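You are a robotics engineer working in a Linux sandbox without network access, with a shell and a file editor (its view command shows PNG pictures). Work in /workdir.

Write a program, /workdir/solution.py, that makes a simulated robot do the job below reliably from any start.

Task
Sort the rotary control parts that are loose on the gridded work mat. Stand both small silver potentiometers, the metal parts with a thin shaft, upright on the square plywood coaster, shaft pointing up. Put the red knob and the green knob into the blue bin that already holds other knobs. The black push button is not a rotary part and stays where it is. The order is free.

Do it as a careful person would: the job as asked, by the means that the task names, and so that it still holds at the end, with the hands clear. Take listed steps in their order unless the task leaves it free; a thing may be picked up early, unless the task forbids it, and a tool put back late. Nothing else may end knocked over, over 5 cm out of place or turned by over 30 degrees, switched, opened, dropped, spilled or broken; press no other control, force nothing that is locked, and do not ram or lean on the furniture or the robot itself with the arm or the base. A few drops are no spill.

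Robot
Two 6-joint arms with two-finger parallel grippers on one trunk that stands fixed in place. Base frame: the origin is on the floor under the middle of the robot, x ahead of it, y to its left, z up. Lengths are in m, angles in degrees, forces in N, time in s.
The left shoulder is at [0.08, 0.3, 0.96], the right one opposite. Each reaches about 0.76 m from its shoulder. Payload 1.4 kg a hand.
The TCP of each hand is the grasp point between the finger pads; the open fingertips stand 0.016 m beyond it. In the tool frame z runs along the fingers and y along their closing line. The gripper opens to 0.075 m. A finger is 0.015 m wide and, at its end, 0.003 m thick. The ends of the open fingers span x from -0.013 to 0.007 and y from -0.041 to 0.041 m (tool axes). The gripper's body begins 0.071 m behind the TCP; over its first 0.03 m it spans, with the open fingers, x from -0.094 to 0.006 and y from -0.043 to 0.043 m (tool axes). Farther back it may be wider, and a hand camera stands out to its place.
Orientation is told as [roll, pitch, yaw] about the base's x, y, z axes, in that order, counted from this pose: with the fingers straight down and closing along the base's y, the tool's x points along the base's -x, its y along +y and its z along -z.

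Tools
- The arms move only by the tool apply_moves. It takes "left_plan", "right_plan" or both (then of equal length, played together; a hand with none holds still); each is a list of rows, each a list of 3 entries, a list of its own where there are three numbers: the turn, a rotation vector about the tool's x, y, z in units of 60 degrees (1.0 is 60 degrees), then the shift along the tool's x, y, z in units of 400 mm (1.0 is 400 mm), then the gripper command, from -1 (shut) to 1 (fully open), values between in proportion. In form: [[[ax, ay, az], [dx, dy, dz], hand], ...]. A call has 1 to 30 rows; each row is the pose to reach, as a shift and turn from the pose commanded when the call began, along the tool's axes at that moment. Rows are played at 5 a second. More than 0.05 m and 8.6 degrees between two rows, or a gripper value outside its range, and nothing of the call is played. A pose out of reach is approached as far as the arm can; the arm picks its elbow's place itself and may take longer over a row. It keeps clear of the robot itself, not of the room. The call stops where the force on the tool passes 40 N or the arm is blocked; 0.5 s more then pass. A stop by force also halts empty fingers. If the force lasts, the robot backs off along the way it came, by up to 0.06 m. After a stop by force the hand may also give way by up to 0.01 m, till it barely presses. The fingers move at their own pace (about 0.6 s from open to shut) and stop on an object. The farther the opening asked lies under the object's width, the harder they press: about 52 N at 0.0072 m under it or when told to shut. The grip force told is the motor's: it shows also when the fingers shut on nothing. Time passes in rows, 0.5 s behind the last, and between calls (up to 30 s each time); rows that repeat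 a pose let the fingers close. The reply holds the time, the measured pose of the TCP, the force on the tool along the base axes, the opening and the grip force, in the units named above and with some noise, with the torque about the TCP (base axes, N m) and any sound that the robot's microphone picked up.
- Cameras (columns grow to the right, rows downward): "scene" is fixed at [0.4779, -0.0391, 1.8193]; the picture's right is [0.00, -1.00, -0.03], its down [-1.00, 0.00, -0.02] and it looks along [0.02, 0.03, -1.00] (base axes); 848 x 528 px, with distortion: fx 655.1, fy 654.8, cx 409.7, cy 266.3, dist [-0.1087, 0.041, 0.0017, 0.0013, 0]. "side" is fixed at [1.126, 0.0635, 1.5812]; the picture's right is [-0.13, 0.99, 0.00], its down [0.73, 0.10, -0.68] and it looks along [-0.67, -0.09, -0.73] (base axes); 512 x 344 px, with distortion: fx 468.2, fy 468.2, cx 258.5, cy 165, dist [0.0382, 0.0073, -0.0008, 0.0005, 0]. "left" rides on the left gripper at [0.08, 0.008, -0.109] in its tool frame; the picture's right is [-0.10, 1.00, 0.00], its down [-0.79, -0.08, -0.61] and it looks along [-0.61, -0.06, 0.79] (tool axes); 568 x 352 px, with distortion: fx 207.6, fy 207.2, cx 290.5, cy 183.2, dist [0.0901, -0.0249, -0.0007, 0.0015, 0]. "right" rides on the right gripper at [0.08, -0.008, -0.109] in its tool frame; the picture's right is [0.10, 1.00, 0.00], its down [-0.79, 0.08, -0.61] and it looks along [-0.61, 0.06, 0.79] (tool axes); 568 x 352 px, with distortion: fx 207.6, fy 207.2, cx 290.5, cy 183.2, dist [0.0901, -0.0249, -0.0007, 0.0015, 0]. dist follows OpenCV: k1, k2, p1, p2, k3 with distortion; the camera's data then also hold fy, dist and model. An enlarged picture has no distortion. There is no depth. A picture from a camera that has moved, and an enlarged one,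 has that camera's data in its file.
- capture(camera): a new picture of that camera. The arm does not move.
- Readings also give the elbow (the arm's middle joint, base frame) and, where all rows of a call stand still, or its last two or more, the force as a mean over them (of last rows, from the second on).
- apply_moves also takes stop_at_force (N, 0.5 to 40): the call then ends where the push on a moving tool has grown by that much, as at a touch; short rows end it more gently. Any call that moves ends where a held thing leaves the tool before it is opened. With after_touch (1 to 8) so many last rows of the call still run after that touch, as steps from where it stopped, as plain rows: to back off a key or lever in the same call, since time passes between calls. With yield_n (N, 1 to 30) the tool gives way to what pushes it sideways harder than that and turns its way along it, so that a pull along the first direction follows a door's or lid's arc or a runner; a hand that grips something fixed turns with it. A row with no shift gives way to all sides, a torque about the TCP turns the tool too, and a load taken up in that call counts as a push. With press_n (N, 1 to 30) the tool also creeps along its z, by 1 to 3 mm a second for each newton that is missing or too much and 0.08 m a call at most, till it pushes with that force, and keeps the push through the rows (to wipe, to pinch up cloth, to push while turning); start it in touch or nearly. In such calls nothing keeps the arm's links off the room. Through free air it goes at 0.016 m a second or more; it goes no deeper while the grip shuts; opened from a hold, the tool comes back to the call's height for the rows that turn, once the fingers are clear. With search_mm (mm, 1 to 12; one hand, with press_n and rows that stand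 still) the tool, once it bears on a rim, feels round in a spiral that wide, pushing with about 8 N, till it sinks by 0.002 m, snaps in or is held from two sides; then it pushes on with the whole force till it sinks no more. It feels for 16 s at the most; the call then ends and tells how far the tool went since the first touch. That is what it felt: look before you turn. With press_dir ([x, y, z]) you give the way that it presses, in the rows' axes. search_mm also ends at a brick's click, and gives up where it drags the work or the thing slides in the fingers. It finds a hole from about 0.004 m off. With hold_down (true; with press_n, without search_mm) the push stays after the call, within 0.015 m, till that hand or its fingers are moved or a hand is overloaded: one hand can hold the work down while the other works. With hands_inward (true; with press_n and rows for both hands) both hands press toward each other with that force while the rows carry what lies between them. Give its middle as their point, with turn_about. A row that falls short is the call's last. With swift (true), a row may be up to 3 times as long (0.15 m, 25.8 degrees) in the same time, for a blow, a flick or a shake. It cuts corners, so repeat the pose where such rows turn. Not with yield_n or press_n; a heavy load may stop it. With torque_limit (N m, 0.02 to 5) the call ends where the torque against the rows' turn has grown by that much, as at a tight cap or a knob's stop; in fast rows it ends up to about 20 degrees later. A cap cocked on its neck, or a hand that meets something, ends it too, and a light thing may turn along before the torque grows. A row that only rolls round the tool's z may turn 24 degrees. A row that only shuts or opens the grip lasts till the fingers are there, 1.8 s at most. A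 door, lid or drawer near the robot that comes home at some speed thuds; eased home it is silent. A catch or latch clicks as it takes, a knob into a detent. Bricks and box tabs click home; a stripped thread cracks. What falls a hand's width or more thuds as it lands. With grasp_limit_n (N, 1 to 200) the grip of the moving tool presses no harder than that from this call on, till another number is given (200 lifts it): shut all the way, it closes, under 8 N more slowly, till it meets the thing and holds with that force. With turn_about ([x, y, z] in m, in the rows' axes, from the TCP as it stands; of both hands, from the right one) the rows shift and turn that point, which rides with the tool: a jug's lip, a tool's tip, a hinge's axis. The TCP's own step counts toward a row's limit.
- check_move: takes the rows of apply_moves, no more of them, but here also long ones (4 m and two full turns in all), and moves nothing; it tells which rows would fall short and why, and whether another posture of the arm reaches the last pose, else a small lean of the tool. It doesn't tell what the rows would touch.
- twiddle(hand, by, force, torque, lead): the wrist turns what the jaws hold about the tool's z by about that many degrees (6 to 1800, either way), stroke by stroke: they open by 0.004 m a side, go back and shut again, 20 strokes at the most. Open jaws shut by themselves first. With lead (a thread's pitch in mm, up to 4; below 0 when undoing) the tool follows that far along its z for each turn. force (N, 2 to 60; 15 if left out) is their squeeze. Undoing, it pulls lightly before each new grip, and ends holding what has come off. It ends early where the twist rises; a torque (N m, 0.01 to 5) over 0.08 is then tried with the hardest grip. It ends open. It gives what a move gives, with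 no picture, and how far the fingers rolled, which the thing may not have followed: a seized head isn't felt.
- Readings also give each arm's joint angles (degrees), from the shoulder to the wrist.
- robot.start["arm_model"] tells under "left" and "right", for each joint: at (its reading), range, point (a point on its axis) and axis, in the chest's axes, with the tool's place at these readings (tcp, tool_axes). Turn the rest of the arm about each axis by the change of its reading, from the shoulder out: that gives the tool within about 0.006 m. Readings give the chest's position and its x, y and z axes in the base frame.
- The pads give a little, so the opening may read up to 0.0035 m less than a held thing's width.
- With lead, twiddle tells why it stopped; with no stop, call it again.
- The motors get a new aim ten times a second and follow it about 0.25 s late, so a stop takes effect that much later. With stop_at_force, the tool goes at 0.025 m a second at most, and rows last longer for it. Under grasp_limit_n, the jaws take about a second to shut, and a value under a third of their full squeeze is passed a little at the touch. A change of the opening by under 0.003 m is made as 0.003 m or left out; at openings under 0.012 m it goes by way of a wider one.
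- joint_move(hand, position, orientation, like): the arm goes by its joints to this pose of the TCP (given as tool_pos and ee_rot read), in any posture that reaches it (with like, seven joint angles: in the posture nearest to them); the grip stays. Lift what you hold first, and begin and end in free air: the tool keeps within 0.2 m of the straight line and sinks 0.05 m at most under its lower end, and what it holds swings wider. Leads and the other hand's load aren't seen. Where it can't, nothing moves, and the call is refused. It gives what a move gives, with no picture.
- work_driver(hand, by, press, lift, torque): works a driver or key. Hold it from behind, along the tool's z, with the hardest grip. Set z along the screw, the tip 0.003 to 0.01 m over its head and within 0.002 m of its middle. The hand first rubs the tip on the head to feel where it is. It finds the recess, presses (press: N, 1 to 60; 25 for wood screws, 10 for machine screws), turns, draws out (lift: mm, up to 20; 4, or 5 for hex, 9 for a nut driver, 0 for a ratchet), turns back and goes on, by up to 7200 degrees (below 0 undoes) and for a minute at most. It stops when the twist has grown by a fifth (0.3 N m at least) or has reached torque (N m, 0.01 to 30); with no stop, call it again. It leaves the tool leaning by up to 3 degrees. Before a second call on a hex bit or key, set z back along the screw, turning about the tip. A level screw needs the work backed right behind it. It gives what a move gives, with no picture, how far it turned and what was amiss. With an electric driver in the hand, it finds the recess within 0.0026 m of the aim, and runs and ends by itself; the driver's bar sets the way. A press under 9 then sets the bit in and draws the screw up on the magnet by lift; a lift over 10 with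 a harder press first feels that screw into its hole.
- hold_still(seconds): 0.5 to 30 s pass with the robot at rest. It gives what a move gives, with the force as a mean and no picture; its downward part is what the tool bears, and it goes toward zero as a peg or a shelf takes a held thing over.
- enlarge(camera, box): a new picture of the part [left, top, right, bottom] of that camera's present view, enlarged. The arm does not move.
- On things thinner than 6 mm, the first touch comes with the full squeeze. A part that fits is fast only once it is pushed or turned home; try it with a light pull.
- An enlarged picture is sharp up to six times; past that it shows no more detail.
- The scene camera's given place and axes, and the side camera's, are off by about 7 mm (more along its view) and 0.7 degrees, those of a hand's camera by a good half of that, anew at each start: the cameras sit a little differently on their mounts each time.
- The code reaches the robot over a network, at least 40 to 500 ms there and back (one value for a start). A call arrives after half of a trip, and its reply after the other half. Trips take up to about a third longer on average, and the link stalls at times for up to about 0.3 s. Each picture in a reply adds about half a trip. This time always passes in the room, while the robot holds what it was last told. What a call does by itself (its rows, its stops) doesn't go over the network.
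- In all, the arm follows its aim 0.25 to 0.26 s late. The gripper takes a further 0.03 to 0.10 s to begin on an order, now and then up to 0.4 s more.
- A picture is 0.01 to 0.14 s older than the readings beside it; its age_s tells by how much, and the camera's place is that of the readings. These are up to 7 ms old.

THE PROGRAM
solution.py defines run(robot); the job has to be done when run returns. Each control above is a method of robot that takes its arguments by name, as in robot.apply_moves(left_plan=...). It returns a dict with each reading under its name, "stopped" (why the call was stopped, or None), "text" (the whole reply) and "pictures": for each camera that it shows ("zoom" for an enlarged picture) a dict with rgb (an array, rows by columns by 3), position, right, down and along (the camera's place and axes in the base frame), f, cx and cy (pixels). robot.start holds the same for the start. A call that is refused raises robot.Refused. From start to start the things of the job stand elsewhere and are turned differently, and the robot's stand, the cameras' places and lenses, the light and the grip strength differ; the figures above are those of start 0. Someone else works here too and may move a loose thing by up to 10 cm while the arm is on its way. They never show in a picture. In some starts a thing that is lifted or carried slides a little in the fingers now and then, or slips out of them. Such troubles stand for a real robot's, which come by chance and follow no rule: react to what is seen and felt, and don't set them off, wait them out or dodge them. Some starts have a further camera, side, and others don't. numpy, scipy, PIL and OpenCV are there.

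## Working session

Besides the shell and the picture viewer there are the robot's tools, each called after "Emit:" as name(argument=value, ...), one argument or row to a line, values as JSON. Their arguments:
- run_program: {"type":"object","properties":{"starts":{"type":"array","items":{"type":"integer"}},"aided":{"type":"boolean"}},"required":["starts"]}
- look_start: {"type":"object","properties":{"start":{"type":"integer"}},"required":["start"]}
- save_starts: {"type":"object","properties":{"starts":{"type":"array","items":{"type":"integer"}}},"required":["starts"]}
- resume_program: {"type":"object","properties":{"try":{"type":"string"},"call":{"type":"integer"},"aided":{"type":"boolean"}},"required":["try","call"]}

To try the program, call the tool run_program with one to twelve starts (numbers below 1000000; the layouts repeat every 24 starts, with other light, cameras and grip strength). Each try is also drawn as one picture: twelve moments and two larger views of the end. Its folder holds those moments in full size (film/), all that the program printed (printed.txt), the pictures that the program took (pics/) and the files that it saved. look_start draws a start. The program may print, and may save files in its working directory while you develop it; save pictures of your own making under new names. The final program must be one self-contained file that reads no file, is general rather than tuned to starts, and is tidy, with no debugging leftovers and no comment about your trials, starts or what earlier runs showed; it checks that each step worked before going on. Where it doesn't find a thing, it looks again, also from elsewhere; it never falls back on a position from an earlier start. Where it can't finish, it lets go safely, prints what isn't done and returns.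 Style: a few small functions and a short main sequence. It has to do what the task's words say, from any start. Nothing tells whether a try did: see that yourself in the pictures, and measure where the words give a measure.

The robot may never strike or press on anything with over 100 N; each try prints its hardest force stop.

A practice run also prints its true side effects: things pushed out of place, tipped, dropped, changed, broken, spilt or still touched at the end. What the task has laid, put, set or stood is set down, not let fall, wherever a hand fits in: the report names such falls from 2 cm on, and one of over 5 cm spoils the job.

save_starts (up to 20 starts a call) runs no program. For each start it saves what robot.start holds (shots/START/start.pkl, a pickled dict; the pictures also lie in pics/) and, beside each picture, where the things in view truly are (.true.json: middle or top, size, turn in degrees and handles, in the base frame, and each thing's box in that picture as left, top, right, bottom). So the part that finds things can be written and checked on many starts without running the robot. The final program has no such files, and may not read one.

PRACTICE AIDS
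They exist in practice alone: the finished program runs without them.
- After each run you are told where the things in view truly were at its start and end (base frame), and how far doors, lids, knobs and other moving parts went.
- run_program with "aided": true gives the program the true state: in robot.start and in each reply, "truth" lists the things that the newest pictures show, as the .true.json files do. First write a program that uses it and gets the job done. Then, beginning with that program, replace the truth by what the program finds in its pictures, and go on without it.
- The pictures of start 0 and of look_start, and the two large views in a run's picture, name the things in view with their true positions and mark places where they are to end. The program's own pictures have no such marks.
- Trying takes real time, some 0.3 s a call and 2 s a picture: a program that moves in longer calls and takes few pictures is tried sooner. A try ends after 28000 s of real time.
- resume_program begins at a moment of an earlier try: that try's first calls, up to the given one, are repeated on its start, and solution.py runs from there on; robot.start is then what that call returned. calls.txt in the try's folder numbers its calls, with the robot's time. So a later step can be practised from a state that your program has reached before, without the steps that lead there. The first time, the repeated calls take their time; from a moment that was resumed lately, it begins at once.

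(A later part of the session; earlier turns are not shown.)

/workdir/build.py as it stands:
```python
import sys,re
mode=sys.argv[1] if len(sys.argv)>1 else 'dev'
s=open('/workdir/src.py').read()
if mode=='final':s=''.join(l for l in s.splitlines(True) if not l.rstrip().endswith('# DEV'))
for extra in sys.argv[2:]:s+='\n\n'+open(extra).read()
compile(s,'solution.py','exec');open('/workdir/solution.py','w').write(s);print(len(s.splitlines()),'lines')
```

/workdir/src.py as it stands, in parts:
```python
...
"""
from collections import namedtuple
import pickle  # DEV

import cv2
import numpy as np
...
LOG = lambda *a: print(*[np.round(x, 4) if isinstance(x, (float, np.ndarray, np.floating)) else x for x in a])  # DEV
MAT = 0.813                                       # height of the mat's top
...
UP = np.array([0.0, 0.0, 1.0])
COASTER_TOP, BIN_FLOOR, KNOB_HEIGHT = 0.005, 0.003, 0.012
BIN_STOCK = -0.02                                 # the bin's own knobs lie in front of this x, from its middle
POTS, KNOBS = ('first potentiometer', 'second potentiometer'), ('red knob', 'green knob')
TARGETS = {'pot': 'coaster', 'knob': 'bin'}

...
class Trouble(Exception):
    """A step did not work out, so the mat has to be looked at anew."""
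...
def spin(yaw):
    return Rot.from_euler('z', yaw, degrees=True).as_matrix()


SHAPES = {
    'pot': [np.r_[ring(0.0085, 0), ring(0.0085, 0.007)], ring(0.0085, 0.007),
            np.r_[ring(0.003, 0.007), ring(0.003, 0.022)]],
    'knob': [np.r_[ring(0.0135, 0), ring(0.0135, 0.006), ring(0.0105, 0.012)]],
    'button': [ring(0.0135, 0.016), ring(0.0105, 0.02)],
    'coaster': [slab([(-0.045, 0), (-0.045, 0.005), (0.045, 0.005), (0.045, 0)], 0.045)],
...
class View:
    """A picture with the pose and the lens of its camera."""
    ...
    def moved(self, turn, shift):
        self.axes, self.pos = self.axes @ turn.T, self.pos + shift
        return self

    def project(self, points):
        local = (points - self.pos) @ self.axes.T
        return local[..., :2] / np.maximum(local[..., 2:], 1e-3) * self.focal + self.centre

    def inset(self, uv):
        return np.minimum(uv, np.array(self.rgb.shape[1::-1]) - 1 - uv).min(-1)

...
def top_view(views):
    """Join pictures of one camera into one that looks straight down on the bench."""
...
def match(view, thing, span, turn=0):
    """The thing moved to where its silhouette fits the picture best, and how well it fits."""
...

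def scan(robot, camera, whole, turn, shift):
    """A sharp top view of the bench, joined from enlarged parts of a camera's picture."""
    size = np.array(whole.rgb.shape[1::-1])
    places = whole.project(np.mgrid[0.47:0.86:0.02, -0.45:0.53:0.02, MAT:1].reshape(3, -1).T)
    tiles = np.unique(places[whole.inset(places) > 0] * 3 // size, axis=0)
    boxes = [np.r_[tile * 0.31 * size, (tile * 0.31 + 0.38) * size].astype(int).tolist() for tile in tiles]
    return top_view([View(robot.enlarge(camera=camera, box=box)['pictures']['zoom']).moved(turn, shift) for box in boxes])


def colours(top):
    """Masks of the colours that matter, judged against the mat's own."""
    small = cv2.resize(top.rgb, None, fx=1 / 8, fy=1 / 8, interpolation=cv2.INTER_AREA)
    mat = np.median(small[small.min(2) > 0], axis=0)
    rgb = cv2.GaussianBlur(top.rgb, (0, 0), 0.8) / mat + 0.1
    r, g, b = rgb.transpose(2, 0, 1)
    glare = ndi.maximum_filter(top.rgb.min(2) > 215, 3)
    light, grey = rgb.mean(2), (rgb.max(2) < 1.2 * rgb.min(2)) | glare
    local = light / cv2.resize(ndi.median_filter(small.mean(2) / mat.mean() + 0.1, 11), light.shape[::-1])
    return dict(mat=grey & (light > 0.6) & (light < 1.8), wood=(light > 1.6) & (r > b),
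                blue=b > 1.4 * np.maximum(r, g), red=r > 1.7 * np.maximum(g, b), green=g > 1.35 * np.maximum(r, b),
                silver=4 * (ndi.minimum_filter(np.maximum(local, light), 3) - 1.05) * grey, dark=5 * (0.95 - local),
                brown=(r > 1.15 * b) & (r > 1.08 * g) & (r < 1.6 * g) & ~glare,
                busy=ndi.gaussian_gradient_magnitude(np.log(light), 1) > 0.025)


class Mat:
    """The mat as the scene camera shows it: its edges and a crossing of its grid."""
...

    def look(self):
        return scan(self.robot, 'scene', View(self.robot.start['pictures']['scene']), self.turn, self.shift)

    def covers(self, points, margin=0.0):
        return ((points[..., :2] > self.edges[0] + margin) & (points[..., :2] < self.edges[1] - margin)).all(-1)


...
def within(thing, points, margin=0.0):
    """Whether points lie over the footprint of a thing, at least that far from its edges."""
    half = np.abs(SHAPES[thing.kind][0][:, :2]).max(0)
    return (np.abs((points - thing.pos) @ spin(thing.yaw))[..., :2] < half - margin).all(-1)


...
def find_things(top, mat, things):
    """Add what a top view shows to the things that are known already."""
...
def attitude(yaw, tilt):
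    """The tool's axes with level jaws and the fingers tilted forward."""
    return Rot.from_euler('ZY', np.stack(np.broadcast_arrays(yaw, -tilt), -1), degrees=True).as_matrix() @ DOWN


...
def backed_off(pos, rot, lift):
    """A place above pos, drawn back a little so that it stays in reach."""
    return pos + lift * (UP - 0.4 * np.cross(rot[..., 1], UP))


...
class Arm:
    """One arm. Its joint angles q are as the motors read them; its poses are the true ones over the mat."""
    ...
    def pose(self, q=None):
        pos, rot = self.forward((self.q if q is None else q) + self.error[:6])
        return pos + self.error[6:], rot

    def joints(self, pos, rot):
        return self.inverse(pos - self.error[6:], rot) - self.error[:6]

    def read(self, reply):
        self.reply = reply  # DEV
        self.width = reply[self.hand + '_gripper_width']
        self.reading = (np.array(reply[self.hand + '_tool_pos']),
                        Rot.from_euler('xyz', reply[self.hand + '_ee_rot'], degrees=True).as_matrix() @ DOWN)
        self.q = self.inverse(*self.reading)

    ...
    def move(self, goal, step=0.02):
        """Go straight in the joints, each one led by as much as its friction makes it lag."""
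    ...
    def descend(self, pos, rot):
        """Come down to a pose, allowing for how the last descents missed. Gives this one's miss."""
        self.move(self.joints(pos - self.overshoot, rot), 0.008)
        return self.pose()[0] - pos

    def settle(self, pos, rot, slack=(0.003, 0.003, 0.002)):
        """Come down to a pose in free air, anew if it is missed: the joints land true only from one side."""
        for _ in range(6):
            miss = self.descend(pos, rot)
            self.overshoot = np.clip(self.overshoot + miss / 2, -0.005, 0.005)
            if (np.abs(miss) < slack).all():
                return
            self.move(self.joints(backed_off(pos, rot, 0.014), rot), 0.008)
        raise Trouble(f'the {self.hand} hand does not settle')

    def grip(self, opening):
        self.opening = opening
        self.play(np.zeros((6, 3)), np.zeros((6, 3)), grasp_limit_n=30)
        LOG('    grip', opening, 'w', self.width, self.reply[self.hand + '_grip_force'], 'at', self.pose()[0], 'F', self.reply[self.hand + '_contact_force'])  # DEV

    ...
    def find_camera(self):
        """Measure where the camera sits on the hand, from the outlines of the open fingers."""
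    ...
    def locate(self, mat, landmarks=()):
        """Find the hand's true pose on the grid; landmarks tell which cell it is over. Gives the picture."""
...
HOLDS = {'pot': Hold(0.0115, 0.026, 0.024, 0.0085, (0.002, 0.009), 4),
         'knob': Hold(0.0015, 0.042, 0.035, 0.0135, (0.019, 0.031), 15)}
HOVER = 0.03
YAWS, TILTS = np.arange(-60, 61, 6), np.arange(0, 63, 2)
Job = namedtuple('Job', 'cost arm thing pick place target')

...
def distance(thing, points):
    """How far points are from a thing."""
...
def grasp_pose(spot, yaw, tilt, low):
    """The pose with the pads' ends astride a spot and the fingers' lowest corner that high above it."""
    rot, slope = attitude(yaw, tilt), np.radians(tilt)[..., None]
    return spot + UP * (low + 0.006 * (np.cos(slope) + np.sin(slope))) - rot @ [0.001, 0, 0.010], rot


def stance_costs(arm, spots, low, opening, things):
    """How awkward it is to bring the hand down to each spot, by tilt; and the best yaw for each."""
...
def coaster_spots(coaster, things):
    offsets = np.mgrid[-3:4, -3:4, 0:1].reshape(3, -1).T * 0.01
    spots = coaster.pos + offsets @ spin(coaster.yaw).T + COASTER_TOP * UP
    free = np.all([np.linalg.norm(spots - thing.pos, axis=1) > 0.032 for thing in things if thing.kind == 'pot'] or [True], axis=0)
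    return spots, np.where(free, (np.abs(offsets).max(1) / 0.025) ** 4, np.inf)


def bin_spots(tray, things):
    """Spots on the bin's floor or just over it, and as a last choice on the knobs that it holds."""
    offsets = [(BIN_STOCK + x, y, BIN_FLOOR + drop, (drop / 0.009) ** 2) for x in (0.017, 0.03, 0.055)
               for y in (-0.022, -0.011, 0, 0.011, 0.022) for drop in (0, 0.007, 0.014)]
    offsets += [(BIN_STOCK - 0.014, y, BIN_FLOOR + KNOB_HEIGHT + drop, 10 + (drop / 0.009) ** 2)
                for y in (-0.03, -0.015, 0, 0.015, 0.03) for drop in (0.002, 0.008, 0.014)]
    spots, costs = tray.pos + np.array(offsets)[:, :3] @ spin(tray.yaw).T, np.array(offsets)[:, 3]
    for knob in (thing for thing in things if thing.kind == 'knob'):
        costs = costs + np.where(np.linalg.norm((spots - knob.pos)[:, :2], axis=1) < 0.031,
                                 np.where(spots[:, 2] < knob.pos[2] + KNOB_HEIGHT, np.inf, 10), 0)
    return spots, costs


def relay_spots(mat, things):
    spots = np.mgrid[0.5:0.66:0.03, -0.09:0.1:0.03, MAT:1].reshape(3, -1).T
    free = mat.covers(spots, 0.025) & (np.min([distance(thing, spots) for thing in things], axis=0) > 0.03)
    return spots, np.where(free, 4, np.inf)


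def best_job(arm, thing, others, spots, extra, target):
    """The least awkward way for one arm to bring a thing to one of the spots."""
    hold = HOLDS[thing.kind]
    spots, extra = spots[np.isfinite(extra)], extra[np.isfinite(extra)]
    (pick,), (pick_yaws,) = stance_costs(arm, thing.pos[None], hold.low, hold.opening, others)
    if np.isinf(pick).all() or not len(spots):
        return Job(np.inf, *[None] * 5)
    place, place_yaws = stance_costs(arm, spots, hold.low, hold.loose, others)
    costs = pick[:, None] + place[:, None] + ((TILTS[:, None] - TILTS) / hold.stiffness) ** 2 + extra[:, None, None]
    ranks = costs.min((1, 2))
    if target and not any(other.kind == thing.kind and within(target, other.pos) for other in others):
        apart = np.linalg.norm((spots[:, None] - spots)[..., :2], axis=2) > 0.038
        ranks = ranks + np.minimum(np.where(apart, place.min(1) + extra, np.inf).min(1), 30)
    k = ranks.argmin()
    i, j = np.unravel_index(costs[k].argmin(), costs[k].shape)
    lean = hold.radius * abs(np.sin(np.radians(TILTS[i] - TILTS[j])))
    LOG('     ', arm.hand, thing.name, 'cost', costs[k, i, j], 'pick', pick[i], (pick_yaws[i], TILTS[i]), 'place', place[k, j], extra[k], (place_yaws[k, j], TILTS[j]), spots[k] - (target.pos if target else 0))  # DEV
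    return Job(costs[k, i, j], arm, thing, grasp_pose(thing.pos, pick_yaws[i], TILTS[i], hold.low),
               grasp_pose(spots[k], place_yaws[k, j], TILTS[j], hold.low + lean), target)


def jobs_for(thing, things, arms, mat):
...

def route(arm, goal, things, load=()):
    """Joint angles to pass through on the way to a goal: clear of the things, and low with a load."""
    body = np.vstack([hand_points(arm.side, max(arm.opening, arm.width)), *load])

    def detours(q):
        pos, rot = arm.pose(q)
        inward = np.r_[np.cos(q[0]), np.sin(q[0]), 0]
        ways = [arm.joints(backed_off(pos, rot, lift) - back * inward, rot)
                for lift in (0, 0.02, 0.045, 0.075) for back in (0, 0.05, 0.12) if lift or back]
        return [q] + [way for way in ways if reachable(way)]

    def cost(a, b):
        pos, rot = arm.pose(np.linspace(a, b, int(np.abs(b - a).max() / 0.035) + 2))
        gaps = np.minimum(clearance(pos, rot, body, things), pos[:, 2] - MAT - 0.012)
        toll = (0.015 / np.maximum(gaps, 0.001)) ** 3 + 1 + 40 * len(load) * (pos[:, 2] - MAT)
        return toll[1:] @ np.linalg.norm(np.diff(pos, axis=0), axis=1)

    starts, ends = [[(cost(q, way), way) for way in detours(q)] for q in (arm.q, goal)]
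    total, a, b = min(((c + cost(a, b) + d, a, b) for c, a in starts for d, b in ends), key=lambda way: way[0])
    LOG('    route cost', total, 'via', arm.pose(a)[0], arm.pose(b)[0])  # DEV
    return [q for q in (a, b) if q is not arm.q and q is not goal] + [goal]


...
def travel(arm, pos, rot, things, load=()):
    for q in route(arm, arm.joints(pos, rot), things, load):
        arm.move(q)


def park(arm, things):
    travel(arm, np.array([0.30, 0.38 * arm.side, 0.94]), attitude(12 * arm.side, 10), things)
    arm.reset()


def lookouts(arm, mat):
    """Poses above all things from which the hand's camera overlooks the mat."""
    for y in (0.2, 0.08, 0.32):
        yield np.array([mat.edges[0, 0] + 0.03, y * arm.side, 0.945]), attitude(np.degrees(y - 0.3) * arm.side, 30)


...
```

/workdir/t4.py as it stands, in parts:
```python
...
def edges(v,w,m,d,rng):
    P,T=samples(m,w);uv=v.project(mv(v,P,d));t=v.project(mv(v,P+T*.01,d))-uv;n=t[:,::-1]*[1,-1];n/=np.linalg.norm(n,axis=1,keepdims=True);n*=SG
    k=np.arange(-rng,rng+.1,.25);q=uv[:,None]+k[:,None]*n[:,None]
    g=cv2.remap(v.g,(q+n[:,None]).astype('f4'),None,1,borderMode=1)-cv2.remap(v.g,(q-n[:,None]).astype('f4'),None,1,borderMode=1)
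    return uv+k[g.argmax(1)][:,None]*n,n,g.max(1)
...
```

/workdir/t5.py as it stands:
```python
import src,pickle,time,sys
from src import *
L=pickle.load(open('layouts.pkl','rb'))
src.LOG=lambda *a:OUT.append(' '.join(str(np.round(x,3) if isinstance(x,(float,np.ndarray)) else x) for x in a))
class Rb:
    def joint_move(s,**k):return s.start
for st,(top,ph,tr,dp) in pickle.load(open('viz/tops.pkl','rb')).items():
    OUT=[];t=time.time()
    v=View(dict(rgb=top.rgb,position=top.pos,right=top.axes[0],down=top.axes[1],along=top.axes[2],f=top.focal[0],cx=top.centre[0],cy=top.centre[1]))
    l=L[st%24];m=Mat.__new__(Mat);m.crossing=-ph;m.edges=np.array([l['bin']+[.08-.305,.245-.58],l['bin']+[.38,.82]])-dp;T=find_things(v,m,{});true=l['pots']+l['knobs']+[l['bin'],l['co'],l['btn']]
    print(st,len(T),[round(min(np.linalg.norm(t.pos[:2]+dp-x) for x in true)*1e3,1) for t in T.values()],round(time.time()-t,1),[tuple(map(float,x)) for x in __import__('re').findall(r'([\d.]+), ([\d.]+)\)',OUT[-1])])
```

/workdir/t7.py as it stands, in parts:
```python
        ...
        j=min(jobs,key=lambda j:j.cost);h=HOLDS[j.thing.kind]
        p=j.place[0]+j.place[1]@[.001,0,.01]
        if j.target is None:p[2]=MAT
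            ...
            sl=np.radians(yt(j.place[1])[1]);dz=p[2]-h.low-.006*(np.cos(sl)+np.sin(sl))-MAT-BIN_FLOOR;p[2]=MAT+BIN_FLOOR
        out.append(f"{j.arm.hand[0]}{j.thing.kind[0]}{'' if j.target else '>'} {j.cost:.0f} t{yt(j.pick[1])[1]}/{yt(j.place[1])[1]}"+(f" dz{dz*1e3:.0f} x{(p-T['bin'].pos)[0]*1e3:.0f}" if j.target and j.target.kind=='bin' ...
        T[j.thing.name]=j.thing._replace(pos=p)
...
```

View /workdir/runs/014_start0/film.png

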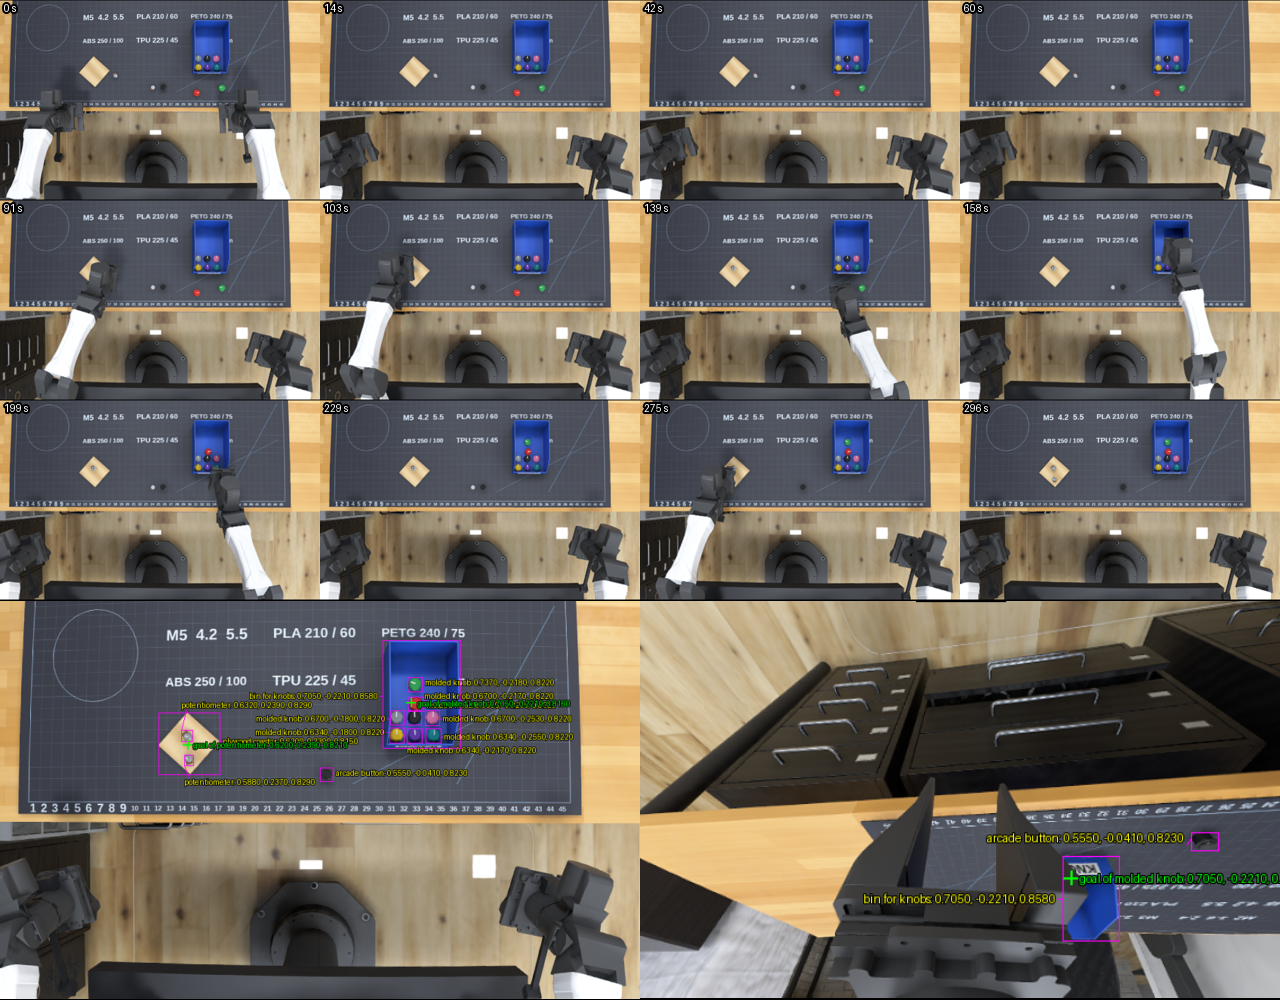

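```bash
cd /workdir && cp solution.py old/sol_v1.py; grep -v -E "^   (bin|coaster|red|green|button|pots)|cost .* pick" runs/014_start0/printed.txt | cut -c1-150 | head -100
```

```text
    route cost 0.1554 via [0.3973 0.3029 0.885 ] [0.3  0.38 0.94]
    move 24 to [0.3  0.38 0.94] err [-0.3 -0.4  1.5] bend 102 F [3.5, 0.6, 1.2] w 0.0752 t 7.4
    route cost 0.157 via [ 0.3975 -0.3012  0.8843] [ 0.3  -0.38  0.94]
    move 24 to [ 0.3  -0.38  0.94] err [-0.5 -0.1  2.4] bend 102 F [3.4, -1.1, 1.0] w 0.0752 t 13.9
    grid [1407 1864] 0.96 turn [-0.09  0.29  0.11] h 0.9882
mat edges [ 0.4767 -0.5568  0.9225  0.5877] crossing [ 0.4707 -0.0461]
    route cost 0.3182 via [0.2997 0.3794 0.9414] [0.5067 0.2    0.945 ]
    move 33 to [0.5067 0.2    0.945 ] err [ 0.4  0.6 -0.7] bend 73 F [-5.2, 1.5, -1.2] w 0.0752 t 33.9
    fingers [-0.3  5.1  3.2] [0.79 0.52] 0.6101
    grid [909 794] 1.0 turn [-1.59 -0.7   1.48] h 0.1866
    cell [0. 0. 0.] 5 [3.81 1.3  1.2 ]
    locate: camera [-8.4 -8.3 -2. ] tcp [-7.3 -6.6 -0. ] dq [-0.1 -0.7  0.3 -0.6 -0.4  2. ] [-7.8 -3.1 -4. ]
    route cost 0.3167 via [0.4998 0.194  0.9443] [0.3  0.38 0.94]
    move 32 to [0.3  0.38 0.94] err [-0.6 -0.4  2. ] bend 99 F [3.4, 0.5, 1.5] w 0.0752 t 43.0
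    route cost 0.3189 via [ 0.2995 -0.3801  0.9423] [ 0.5067 -0.2     0.945 ]
    move 33 to [ 0.5067 -0.2     0.945 ] err [-0.9 -0.2 -1.5] bend 73 F [-4.6, -1.6, -0.9] w 0.0752 t 52.2
    fingers [-2.2 -0.   5.5] [0.69 0.58] 0.4709
    grid [1059 1073] 1.0 turn [-2.39 -0.76  2.53] h 0.1877
    cell [0. 0. 0.] 7 [4.98 2.1  1.87]
    locate: camera [ -6.9 -11.7  -1.7] tcp [-7.1 -8.5 -1. ] dq [ 0.5 -0.7  0.5 -0.3 -1.2  3. ] [-6.2 -6.5 -3.4]
    route cost 0.304 via [ 0.4987 -0.2087  0.9425] [ 0.3  -0.38  0.94]
    move 31 to [ 0.3  -0.38  0.94] err [-0.7 -0.2  1.9] bend 100 F [4.8, -0.2, 0.8] w 0.0752 t 61.3
JOB left first potentiometer [0.5974 0.1423 0.813 ] -> [0.625  0.2321 0.8466] 1.7418
    route cost 0.4396 via [0.2995 0.3796 0.9419] [0.5807 0.1458 0.8716]
    move 43 to [0.5807 0.1458 0.8716] err [-1.5 -0.9 -0.5] bend 61 F [-5.9, 2.4, -0.3] w 0.0264 t 82.3
    grid [ 918 1165] 1.0 turn [ 0.14  0.26 -0.01] h 0.1015
    locate: camera [ 0.4  1.6 -0.7] tcp [ 0.2  1.7 -1.4] dq [ 0.  -0.3  0.2 -0.6 -0.4  1.9] [-7.7 -2.2 -2.6]
    confirm first potentiometer 0.77 [0.4 0.3 0. ]
    move 7 to [0.5925 0.1433 0.8416] err [-0.8  1.3 -0.9] bend 59 F [-5.8, 0.9, 0.9] w 0.0264 t 85.1
    grip 0 w 0.0048 32.0 at [0.5948 0.1429 0.8425] F [2.6, 0.2, 0.9]
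    move 8 to [0.5807 0.1458 0.8716] err [-0.8 -0.2  0.4] bend 62 F [8.6, -3.0, -0.5] w 0.0048 t 90.6
    route cost 0.3399 via [0.5799 0.1456 0.8719] [0.613  0.2334 0.8766]
    move 10 to [0.613  0.2334 0.8766] err [-0.2  0.4 -1.3] bend 55 F [-7.6, 0.3, -0.3] w 0.0048 t 93.7
    grid [1092 1290] 1.0 turn [-0.14 -0.08 -0.16] h 0.1054
    locate: camera [-0.4 -2.6  0.1] tcp [-0.4 -3.1  0.3] dq [-0.3 -0.4  0.3 -0.6 -0.5  2.1] [-7.7 -2.5 -3.1]
    confirm coaster 0.8 [ 0.3 -0.3  0. ]
    move 6 to [0.6206 0.232  0.859 ] err [-0.6 -0.7 -1. ] bend 53 F [-5.4, -0.2, 0.6] w 0.0048 t 96.4
    move 4 to [0.6255 0.2322 0.8463] err [-1.  -0.2  0.6] bend 52 F [-6.5, 0.9, 0.8] w 0.0048 t 98.1
    set down [-0.4 -0.2  0.4]
    grip 0.024 w 0.0236 0.1 at [0.6242 0.2309 0.8472] F [-0.7, -0.3, 1.0]
    move 7 to [0.613  0.2334 0.8766] err [ 0.5 -0.   1. ] bend 54 F [6.1, -1.2, -0.4] w 0.0236 t 103.3
    route cost 0.4094 via [0.6135 0.2334 0.8775] [0.3  0.38 0.94]
    move 39 to [0.3  0.38 0.94] err [ 0.1 -0.7  1.1] bend 100 F [3.2, 0.1, 1.5] w 0.0236 t 113.2
JOB right red knob [ 0.529  -0.1816  0.813 ] -> [ 0.6907 -0.2282  0.8413] 2.9345
    route cost 0.3502 via [ 0.2994 -0.3802  0.9418] [ 0.5114 -0.1853  0.8611]
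    move 33 to [ 0.5114 -0.1853  0.8611] err [0.6 0.5 0.2] bend 96 F [-0.7, 0.2, 1.8] w 0.042 t 133.2
    grid [754 816] 0.98 turn [-0.13  0.19 -0.05] h 0.0782
    locate: camera [ 0.8 -0.2  0. ] tcp [ 0.8 -0.4 -0.5] dq [ 0.3 -0.5  0.6 -0.3 -1.1  3.1] [-5.3 -5.4 -2.4]
    confirm red knob 0.8 [0.1 0.3 0. ]
    move 8 to [ 0.5232 -0.1828  0.8311] err [-0.2 -1.2 -1.2] bend 95 F [-4.7, -0.7, 1.9] w 0.042 t 136.3
    grip 0 w 0.0268 26.0 at [ 0.5254 -0.1838  0.831 ] F [-1.6, -1.0, 1.1]
    move 9 to [ 0.5114 -0.1853  0.8611] err [0.2 0.2 1. ] bend 96 F [5.2, 0.3, -0.5] w 0.0268 t 141.3
    route cost 0.8628 via [ 0.5116 -0.1851  0.8621] [ 0.5518 -0.2445  0.8913]
    move 8 to [ 0.5518 -0.2445  0.8913] err [ 0.1  0.5 -1.4] bend 87 F [-4.2, -0.9, -1.0] w 0.0268 t 144.1
    move 22 to [ 0.6787 -0.2282  0.8713] err [ 0.3 -0.1 -0.5] bend 38 F [-13.5, -2.0, -0.8] w 0.0268 t 149.4
    grid [359 587] 0.97 turn [0.19 0.22 0.41] h 0.0817
    locate: camera [-1.2  2.2 -1.1] tcp [-1.3  3.2 -1.6] dq [ 0.7 -0.1  0.3 -0.2 -0.9  3. ] [-6.3 -6.5 -1.5]
    confirm bin 0.43 [3.6 1.5 0. ]
    move 6 to [ 0.686  -0.2276  0.854 ] err [ 0.1 -0.6  0.3] bend 34 F [-6.4, -0.7, -0.7] w 0.0268 t 152.1
    move 4 to [ 0.6908 -0.2276  0.8405] err [-1.6  1.5 -0.4] bend 33 F [-12.7, -1.4, 0.5] w 0.0268 t 153.8
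    set down [-1.5  2.1 -1.2]
    grip 0.035 w 0.0348 0.1 at [ 0.69   -0.2257  0.8405] F [-5.2, -0.8, 0.4]
    move 8 to [ 0.6787 -0.2282  0.8713] err [ 0.4 -0.6 -0.5] bend 37 F [4.6, 1.4, -0.7] w 0.0348 t 158.3
    route cost 0.4914 via [ 0.5421 -0.2446  0.9158] [ 0.3  -0.38  0.94]
    move 23 to [ 0.5421 -0.2446  0.9158] err [0.3 0.7 1.7] bend 87 F [5.3, -0.8, 0.9] w 0.0348 t 164.4
    move 30 to [ 0.3  -0.38  0.94] err [ 0.  -0.3  2.3] bend 101 F [1.9, 0.2, 0.2] w 0.0348 t 171.9
JOB right green knob [ 0.5493 -0.2823  0.813 ] -> [ 0.7276 -0.2283  0.8413] 2.7505
    route cost 0.3067 via [ 0.3001 -0.3802  0.9423] [ 0.5308 -0.2823  0.8606]
    move 28 to [ 0.5308 -0.2823  0.8606] err [1.6 0.6 0.8] bend 100 F [-1.0, -0.6, 1.9] w 0.042 t 187.6
    grid [1085 1410] 0.95 turn [ 0.03 -0.21 -0.28] h 0.0687
    locate: camera [-0.1 -0.5  0.2] tcp [ 0.  -1.2  0.7] dq [ 0.4 -0.4  0.5 -0.4 -0.9  3. ] [-6.  -5.5 -1.8]
    confirm green knob 0.76 [-0.3  0.3  0. ]
    move 8 to [ 0.5428 -0.2817  0.8308] err [-0.9 -0.4 -1.6] bend 99 F [-3.5, -0.3, 1.4] w 0.042 t 190.8
    grip 0 w 0.0248 25.7 at [ 0.544  -0.2816  0.8302] F [-3.5, -0.1, 0.6]
    move 9 to [ 0.5308 -0.2823  0.8606] err [ 1.1 -1.1  1.9] bend 100 F [3.2, -0.5, -0.9] w 0.0248 t 195.9
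    route cost 0.8736 via [ 0.5319 -0.2835  0.8626] [ 0.5886 -0.244   0.8913]
    move 9 to [ 0.5886 -0.244   0.8913] err [ 0.5  0.6 -1.5] bend 86 F [-4.0, -1.5, 0.4] w 0.0248 t 198.9
    move 23 to [ 0.7156 -0.2283  0.8713] err [-0.4 -1.2  0.2] bend 34 F [-8.7, -1.5, -0.3] w 0.0248 t 204.4
Looking again: too little of the grid is in view.
    move 7 to [ 0.7233 -0.2278  0.8542] err [0.6 1.3 1. ] bend 30 F [-9.0, -0.5, 0.4] w 0.0248 t 207.2
    move 5 to [ 0.7276 -0.2288  0.8402] err [0.4 0.7 1.1] bend 28 F [-8.8, -1.6, 0.9] w 0.0248 t 209.1
    set down [0.3 0.3 0.1]
    grip 0.035 w 0.0352 0.0 at [ 0.7284 -0.2285  0.8417] F [-3.6, 0.8, 0.4]
    move 10 to [ 0.7156 -0.2283  0.8713] err [-0.8  1.4  0.8] bend 34 F [6.1, 0.7, -0.1] w 0.0352 t 214.0
    grip 0.042 w 0.042 0.0 at [ 0.7139 -0.2272  0.8709] F [2.0, 0.1, 0.3]
    route cost 0.5543 via [ 0.577  -0.2431  0.9159] [ 0.3  -0.38  0.94]
    move 24 to [ 0.577  -0.2431  0.9159] err [-0.4 -0.5  0.3] bend 87 F [5.5, -1.1, -0.2] w 0.042 t 222.2
    move 33 to [ 0.3  -0.38  0.94] err [-0.4 -0.4  1.7] bend 101 F [3.6, -1.6, 0.2] w 0.042 t 230.3
JOB left first potentiometer [ 0.5506 -0.0077  0.813 ] -> [0.5826 0.2293 0.8466] 3.1014
    route cost 0.5415 via [0.3003 0.3789 0.941 ] [0.4936 0.0367 0.8916]
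    move 47 to [0.4936 0.0367 0.8916] err [-1.1  0.8 -0.6] bend 67 F [-4.6, 2.0, -0.4] w 0.0268 t 248.9
    move 12 to [0.5421 0.0071 0.8716] err [ 0.9 -0.3  0.9] bend 43 F [-6.3, 4.2, -1.0] w 0.0268 t 252.1
    grid [814 653] 1.0 turn [ 0.18 -0.04  0.22] h 0.1026
    locate: camera [ 3.2  4.8 -0.6] tcp [ 3.7  5.2 -0.9] dq [ 0.3 -0.4  0.4 -0.6 -0.5  1.7] [-6.3 -2.1 -3.2]
    confirm first potentiometer 0.79 [ 0.5 -1.   0. ]
    move 8 to [ 0.5486 -0.0033  0.8423] err [-2.4  1.8 -3.3] bend 43 F [-5.3, 4.0, 0.1] w 0.0268 t 255.2
    move 4 to [0.5453 0.0015 0.8556] err [0.7 1.1 0.9] bend 44 F [-1.8, 0.1, -0.8] w 0.0268 t 256.9
    move 5 to [ 0.5495 -0.0042  0.8436] err [-0.7 -0.   0.6] bend 42 F [-7.5, 4.3, 0.3] w 0.0268 t 258.8
    move 5 to [0.5453 0.0015 0.8556] err [ 1.2 -0.   0. ] bend 44 F [7.8, -3.6, -0.2] w 0.0268 t 260.6
    move 5 to [ 0.5492 -0.0038  0.8423] err [-0.4 -0.2 -0.1] bend 43 F [-5.9, 3.9, -0.1] w 0.0268 t 262.5
```

```bash
cd /workdir && python - <<'E'
s=open('src.py').read()
def rep(a,b,cnt=1):
    global s
    assert s.count(a)>=1,a
    s=s.replace(a,b)
def between(a,b,new):
    global s
    i=s.index(a);j=s.index(b,i) if b else len(s)
    s=s[:i]+new+s[j:]
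between("def scan(robot","def colours",'''def scan(whole, zoom):
    """A sharp top view of the bench, joined from enlarged parts of a camera's whole view."""
    size = np.array(whole.rgb.shape[1::-1])
    places = whole.project(np.mgrid[0.47:0.86:0.02, -0.45:0.53:0.02, MAT:1].reshape(3, -1).T)
    tiles = np.unique(places[whole.inset(places) > 0] * 3 // size, axis=0)
    return top_view([zoom(np.r_[tile * 0.31 * size, (tile * 0.31 + 0.38) * size].astype(int).tolist()) for tile in tiles])


''')
rep('''    def look(self):
        return scan(self.robot, 'scene', View(self.robot.start['pictures']['scene']), self.turn, self.shift)
''','''    def zoom(self, box):
        return View(self.robot.enlarge(camera='scene', box=box)['pictures']['zoom']).moved(self.turn, self.shift)

    def look(self):
        return scan(View(self.robot.start['pictures']['scene']), self.zoom)
''')
rep('''        """Come down to a pose in free air, anew if it is missed: the joints land true only from one side."""
        for _ in range(6):
            miss = self.descend(pos, rot)
            self.overshoot = np.clip(self.overshoot + miss / 2, -0.005, 0.005)
            if (np.abs(miss) < slack).all():
                return
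            self.move(self.joints(backed_off(pos, rot, 0.014), rot), 0.008)
        raise Trouble(f'the {self.hand} hand does not settle')
''','''        """Come down to a pose in free air, anew if it is missed: the joints land true only from one side."""
        for attempt in range(6):
            if attempt:
                self.move(self.joints(backed_off(pos, rot, 0.014), rot), 0.008)
            miss = self.descend(pos, rot)
            self.overshoot = np.clip(self.overshoot + miss / 2, -0.005, 0.005)
            if (np.abs(miss) < slack).all():
                return True
        return False
''')
rep("(0.019, 0.031), 15)","(0.009, 0.031), 15)")
between("def bin_spots","def route",'''def bin_spots(tray, things):
    """Spots on the bin's floor or just over it, and as a last choice on the knobs that it holds."""
    offsets = [(BIN_STOCK + x, y, BIN_FLOOR + drop, (drop / 0.007) ** 2) for x in (0.019, 0.03, 0.055)
               for y in (-0.022, -0.011, 0, 0.011, 0.022) for drop in (0, 0.007, 0.014)]
    offsets += [(BIN_STOCK - 0.016, y, BIN_FLOOR + KNOB_HEIGHT + drop, 12 + (drop / 0.007) ** 2)
                for y in (-0.03, -0.015, 0, 0.015, 0.03) for drop in (0.002, 0.008, 0.014)]
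    spots, costs = tray.pos + np.array(offsets)[:, :3] @ spin(tray.yaw).T, np.array(offsets)[:, 3]
    for knob in (thing for thing in things if thing.kind == 'knob'):
        costs = costs + np.where(np.linalg.norm((spots - knob.pos)[:, :2], axis=1) < 0.031,
                                 np.where(spots[:, 2] < knob.pos[2] + KNOB_HEIGHT, np.inf, 12), 0)
    return spots[np.isfinite(costs)], costs[np.isfinite(costs)]


def relay_spots(mat, things):
    spots = np.mgrid[0.5:0.66:0.03, -0.09:0.1:0.03, MAT:1].reshape(3, -1).T
    return spots[mat.covers(spots, 0.025) & (np.min([distance(thing, spots) for thing in things], axis=0) > 0.03)]


def placings(arm, hold, spots, extra, things):
    """The costs of setting a thing down, by spot, tilt at picking and tilt at placing; and the yaws."""
    costs, yaws = stance_costs(arm, spots, hold.low, hold.loose, things)
    return (costs + extra[:, None])[:, None] + ((TILTS[:, None] - TILTS) / hold.stiffness) ** 2, yaws


def leave_room(spots, costs):
    """The costs, raised for the spots that make it harder to put a second thing beside."""
    apart = np.linalg.norm((spots[:, None] - spots)[..., :2], axis=2) > 0.035
    second = np.minimum(np.where(apart, costs.min((1, 2)), np.inf).min(1), 40)
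    return costs + (second - second.min())[:, None, None]


def best_job(arm, thing, things, target, spots, costs, place_yaws):
    """The least awkward way for one arm to bring a thing to one of the spots."""
    hold = HOLDS[thing.kind]
    (pick,), (pick_yaws,) = stance_costs(arm, thing.pos[None], hold.low, hold.opening, things)
    k, i, j = np.unravel_index((costs + pick[:, None]).argmin(), costs.shape)
    lean = hold.radius * abs(np.sin(np.radians(TILTS[i] - TILTS[j])))
    LOG('     ', arm.hand, thing.name, 'cost', pick[i], costs[k, i, j], (pick_yaws[i], TILTS[i]), (place_yaws[k, j], TILTS[j]), spots[k] - (target.pos if target else 0))  # DEV
    return Job(pick[i] + costs[k, i, j], arm, thing, target, spots[k], grasp_pose(thing.pos, pick_yaws[i], TILTS[i], hold.low),
               grasp_pose(spots[k], place_yaws[k, j], TILTS[j], hold.low + lean))


def jobs_for(thing, things, arms, mat):
    """Ways to sort a thing: straight to its place, or to a spot where it can be taken anew, by either arm."""
    hold, target = HOLDS[thing.kind], things[TARGETS[thing.kind]]
    others = [other for other in things.values() if other is not thing]
    spots, extra = (coaster_spots if thing.kind == 'pot' else bin_spots)(target, others)
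    first = not any(other.kind == thing.kind and within(target, other.pos) for other in others)
    jobs, finishes = [], []
    for arm in arms:
        costs, yaws = placings(arm, hold, spots, extra, others)
        costs = leave_room(spots, costs) if first else costs
        jobs.append(best_job(arm, thing, others, target, spots, costs, yaws))
        finishes.append(costs.min((0, 2)))
    stops = relay_spots(mat, others)
    if len(stops) and min(job.cost for job in jobs) > np.min(finishes) + 7:
        onward = np.min([(stance_costs(arm, stops, hold.low, hold.opening, others)[0] + finish).min(1)
                         for arm, finish in zip(arms, finishes)], axis=0)
        jobs += [best_job(arm, thing, others, None, stops, *placings(arm, hold, stops, onward + 4, others)) for arm in arms]
    return [job for job in jobs if np.isfinite(job.cost)]


''')
rep("'cost arm thing pick place target'","'cost arm thing target spot pick place'")
rep('''    return spots, np.where(free, (np.abs(offsets).max(1) / 0.025) ** 4, np.inf)
''','''    return spots[free], (np.abs(offsets[free]).max(1) / 0.025) ** 4
''')
rep('''    free = np.all([np.linalg.norm(spots - thing.pos, axis=1) > 0.032 for thing in things if thing.kind == 'pot'] or [True], axis=0)
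''','''    free = np.all([np.linalg.norm(spots - thing.pos, axis=1) > 0.032 for thing in things if thing is not coaster], axis=0)
''')
between("def lookouts",None,'''def lookout(arm, mat, y):
    """A pose above all things from which the hand's camera overlooks the mat."""
    return np.array([mat.edges[0, 0] + 0.03, y * arm.side, 0.945]), attitude(np.degrees(y - 0.3) * arm.side, 30)


def calibrate(arm, mat, things):
    """Find the hand's camera on the hand and the hand over the mat. Tells whether that worked."""
    for y in LOOKOUTS:
        try:
            travel(arm, *lookout(arm, mat, y), things)
            arm.find_camera()
            arm.locate(mat, things)
            break
        except Trouble as trouble:
            print(f'Looking again: {trouble}.')
    park(arm, things)
    return bool(arm.sightings)


def search(arm, y, mat, things):
    """Look for the missing things with a hand's camera."""
    try:
        travel(arm, *lookout(arm, mat, y), things.values())
        find_things(scan(arm.locate(mat), arm.look), mat, things)
    except Trouble as trouble:
        print(f'Looking again: {trouble}.')
    park(arm, things.values())


def survey(mat, arms, stowed=()):
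    """All things by name: from above, else from the hands. Knobs stowed behind the bin's wall count as seen."""
    things = find_things(mat.look(), mat, {})
    for knob in stowed:
        things.setdefault(knob.name, knob)
    for y, arm in product(LOOKOUTS, arms):
        if any(name not in things for name in NAMES):
            LOG('SEARCH for', [name for name in NAMES if name not in things])  # DEV
            search(arm, y, mat, things)
    return things


def unsorted(things):
    """The names of the things that are not seen in their places."""
    return [name for name, target in zip(POTS + KNOBS, ('coaster', 'coaster', 'bin', 'bin'))
            if not (name in things and target in things and within(things[target], things[name].pos, 0.008))]


def confirm(view, thing):
    """By how much the hand's camera sees a thing shifted, provided that it still is about where it was."""
    seen, fit = match(view, thing, 0.006)
    LOG('    confirm', thing.name, round(fit, 2), ((seen.pos - thing.pos) * 1e3).round(1))  # DEV
    if fit < 0.35:
        raise Trouble(f'the {thing.name} is not where it should be')
    return (seen.pos - thing.pos) * (fit > 0.55)


def holds(arm, thing):
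    narrowest, widest = HOLDS[thing.kind].widths
    return arm.opening == 0 and narrowest < arm.width < widest


def check_hold(arm, thing):
    if not holds(arm, thing):
        raise Trouble(f'the {thing.name} is not in the fingers')


def rise(arm, pos, rot):
    arm.move(arm.joints(backed_off(pos, rot, HOVER), rot), 0.008)


def pick_up(job, mat, things):
    arm, thing, (pos, rot) = job.arm, job.thing, job.pick
    arm.opening = HOLDS[thing.kind].opening
    travel(arm, backed_off(pos, rot, HOVER), rot, things.values())
    pos = pos + confirm(arm.locate(mat), thing)
    if not arm.settle(pos, rot):
        raise Trouble(f'the {arm.hand} hand does not settle')
    arm.grip(0)
    check_hold(arm, thing)
    rise(arm, pos, rot)
    check_hold(arm, thing)


def carry(job, pos, rot, things):
    load = (np.vstack(SHAPES[job.thing.kind])[::3] + job.thing.pos - job.pick[0]) @ job.pick[1]
    travel(job.arm, pos, rot, [thing for thing in things.values() if thing is not job.thing], [load])
    check_hold(job.arm, job.thing)


def bring(job, mat, things):
    """Carry the thing over its spot, with a look at its target. Deep in the bin the grid is out of sight."""
    pos, rot = job.place
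    hover = backed_off(pos, rot, HOVER)
    if job.target and job.target.kind == 'bin':
        back = (pos[0] - job.target.pos[0] + 0.06) * np.cross(rot[:, 1], UP)
        carry(job, np.r_[(pos - back)[:2], max(hover[2], MAT + 0.075)], rot, things)
        confirm(job.arm.locate(mat), job.target)
        carry(job, hover, rot, things)
    else:
        carry(job, hover, rot, things)
        view = job.arm.locate(mat)
        if job.target:
            confirm(view, job.target)


def set_down(arm, thing, pos, rot):
    """Lower the held thing till it stands, let go and rise."""
    arm.settle(backed_off(pos, rot, 0.012), rot, (0.004, 0.004, 0.006))
    miss = arm.descend(pos - 0.001 * UP, rot)
    if miss[2] > 0.0025:
        arm.descend(pos - min(miss[2], 0.005) * UP, rot)
    LOG('    set down', ((arm.pose()[0] - pos) * 1e3).round(1))  # DEV
    check_hold(arm, thing)
    arm.grip(HOLDS[thing.kind].loose)
    rise(arm, pos, rot)


def back_out(job, things):
    """After a mishap: put back what is still held, and get the hand clear."""
    arm, (pos, rot) = job.arm, job.pick
    if holds(arm, job.thing):
        with suppress(Trouble):
            carry(job, backed_off(pos, rot, HOVER), rot, things)
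            set_down(arm, job.thing, pos, rot)
    arm.grip(HOLDS[job.thing.kind].loose)
    if arm.pose()[0][2] < MAT + 0.045:
        rise(arm, *arm.pose())


def transfer(job, mat, things):
    """Do a job. Tells whether the thing was let go at its spot."""
    try:
        pick_up(job, mat, things)
        bring(job, mat, things)
        set_down(job.arm, job.thing, *job.place)
        job.arm.look()  # DEV
        return True
    except Trouble as trouble:
        print(f'Looking again: {trouble}.')
        back_out(job, things)
        return False


def next_job(things, arms, mat):
    ready = [things[name] for name in unsorted(things) if name in things and TARGETS[things[name].kind] in things]
    return min((job for thing in ready for job in jobs_for(thing, things, arms, mat)), key=lambda job: job.cost, default=None)


def run(robot):
    things, stowed = {}, []
    try:
        arms = [Arm(robot, hand) for hand in ('left', 'right')]
        for arm in arms:
            park(arm, [])
        mat = Mat(robot)
        things = find_things(mat.look(), mat, {})
        arms = [arm for arm in arms if calibrate(arm, mat, things.values())]
        things = survey(mat, arms)
        for _ in range(14):
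            job = arms and next_job(things, arms, mat)
            if not job:
                break
            LOG('JOB', job.arm.hand, job.thing.name, job.thing.pos, '->', job.spot, job.cost)  # DEV
            if transfer(job, mat, things) and job.target is things.get('bin'):
                stowed.append(job.thing._replace(pos=job.spot))
            park(job.arm, things.values())
            things = survey(mat, arms, stowed)
    except (Trouble, robot.Refused) as trouble:
        print(f'Giving up: {trouble}.')
    print('Not in place: ' + ', '.join(unsorted(things)) if unsorted(things) else 'All four parts are in their places.')
    LOG(*['.' * 99] * 30)  # DEV
''')
rep("from collections import namedtuple\n","from collections import namedtuple\nfrom contextlib import suppress\nfrom itertools import product\n")
rep("TARGETS = {","NAMES = POTS + KNOBS + ('button', 'coaster', 'bin')\nTARGETS = {")
rep("HOVER = 0.03\n","HOVER = 0.03\nLOOKOUTS = (0.2, 0.08, 0.32)\n")
s=s.replace("    LOG(*['.' * 99] * 30)  # DEV\n","    LOG(' ' * 3000)  # DEV\n")
open('src.py','w').write(s)
s=open('t7.py').read()
i=s.index("        p=j.place[0]");k=s.index("        out.append")
s=s[:i]+"""        p=j.spot.copy();dz=p[2]-MAT-BIN_FLOOR
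        if j.target and j.target.kind=='bin':p[2]=MAT+BIN_FLOOR+(KNOB_HEIGHT if (p-T['bin'].pos)[0]<-.02 else 0)
"""+s[k:]
s=s.replace("x{(p-T['bin'].pos)[0]*1e3:.0f}","x{(p-T['bin'].pos)[0]*1e3:.0f} y{(p-T['bin'].pos)[1]*1e3:.0f}")
open('t7.py','w').write(s)
E
python build.py dev; (OMP_NUM_THREADS=1 python t7.py 2 5 9 10 14 > viz/p1.txt 2>&1 &) ; OMP_NUM_THREADS=1 timeout 500 python t7.py 15 19 21 23 7 ; cat viz/p1.txt
```

```text
917 lines
15 12 lp 2 t44/44 | lp 2 t50/50 | rk 16 t48/56 dz7 x10 y22 | lk 17 t50/60 dz20 x-36 y0 
19 10 lp 2 t48/48 | lp 3 t52/54 | lk 16 t46/52 dz20 x-36 y-15 | lk 10 t50/58 dz14 x-1 y-22 
21 22 lp 2 t46/46 | lp 2 t50/50 | rk 14 t48/56 dz7 x10 y22 | lk 17 t48/60 dz20 x-36 y0 
23 10 rk 3 t42/44 dz7 x-1 y0 | rk 3 t50/50 dz0 x35 y0 | lp 4 t52/54 | lp 5 t54/56 
7 12 lp 2 t48/48 | lp 3 t50/50 | rk 8 t44/50 dz7 x-1 y0 | rk 9 t52/56 dz7 x35 y0 
2 21 lp 6 t54/56 | lp 4 t54/56 | rk 16 t46/50 dz20 x-36 y0 | lk> 13 t50/44 | rk 7 t48/56 dz7 x-1 y0 
5 12 lp 2 t40/40 | lp 2 t46/46 | lk 16 t44/48 dz20 x-36 y-15 | lk 12 t52/58 dz14 x10 y-11 
9 22 lp 2 t38/38 | lp 2 t50/50 | lk 30 t48/62 dz26 x-36 y-30 | rk> 30 t48/44 | lk 22 t48/62 dz26 x-36 y15 
```

```bash
cd /workdir && sed -i 's/KNOB_HEIGHT + drop, 12 + /KNOB_HEIGHT + drop, 22 + /; s/np.inf, 12), 0)/np.inf, 22), 0)/' src.py && python build.py dev; ls runs/014_start0
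```

```text
917 lines
calls.txt
film
film.png
pics
printed.txt
solution.py
```

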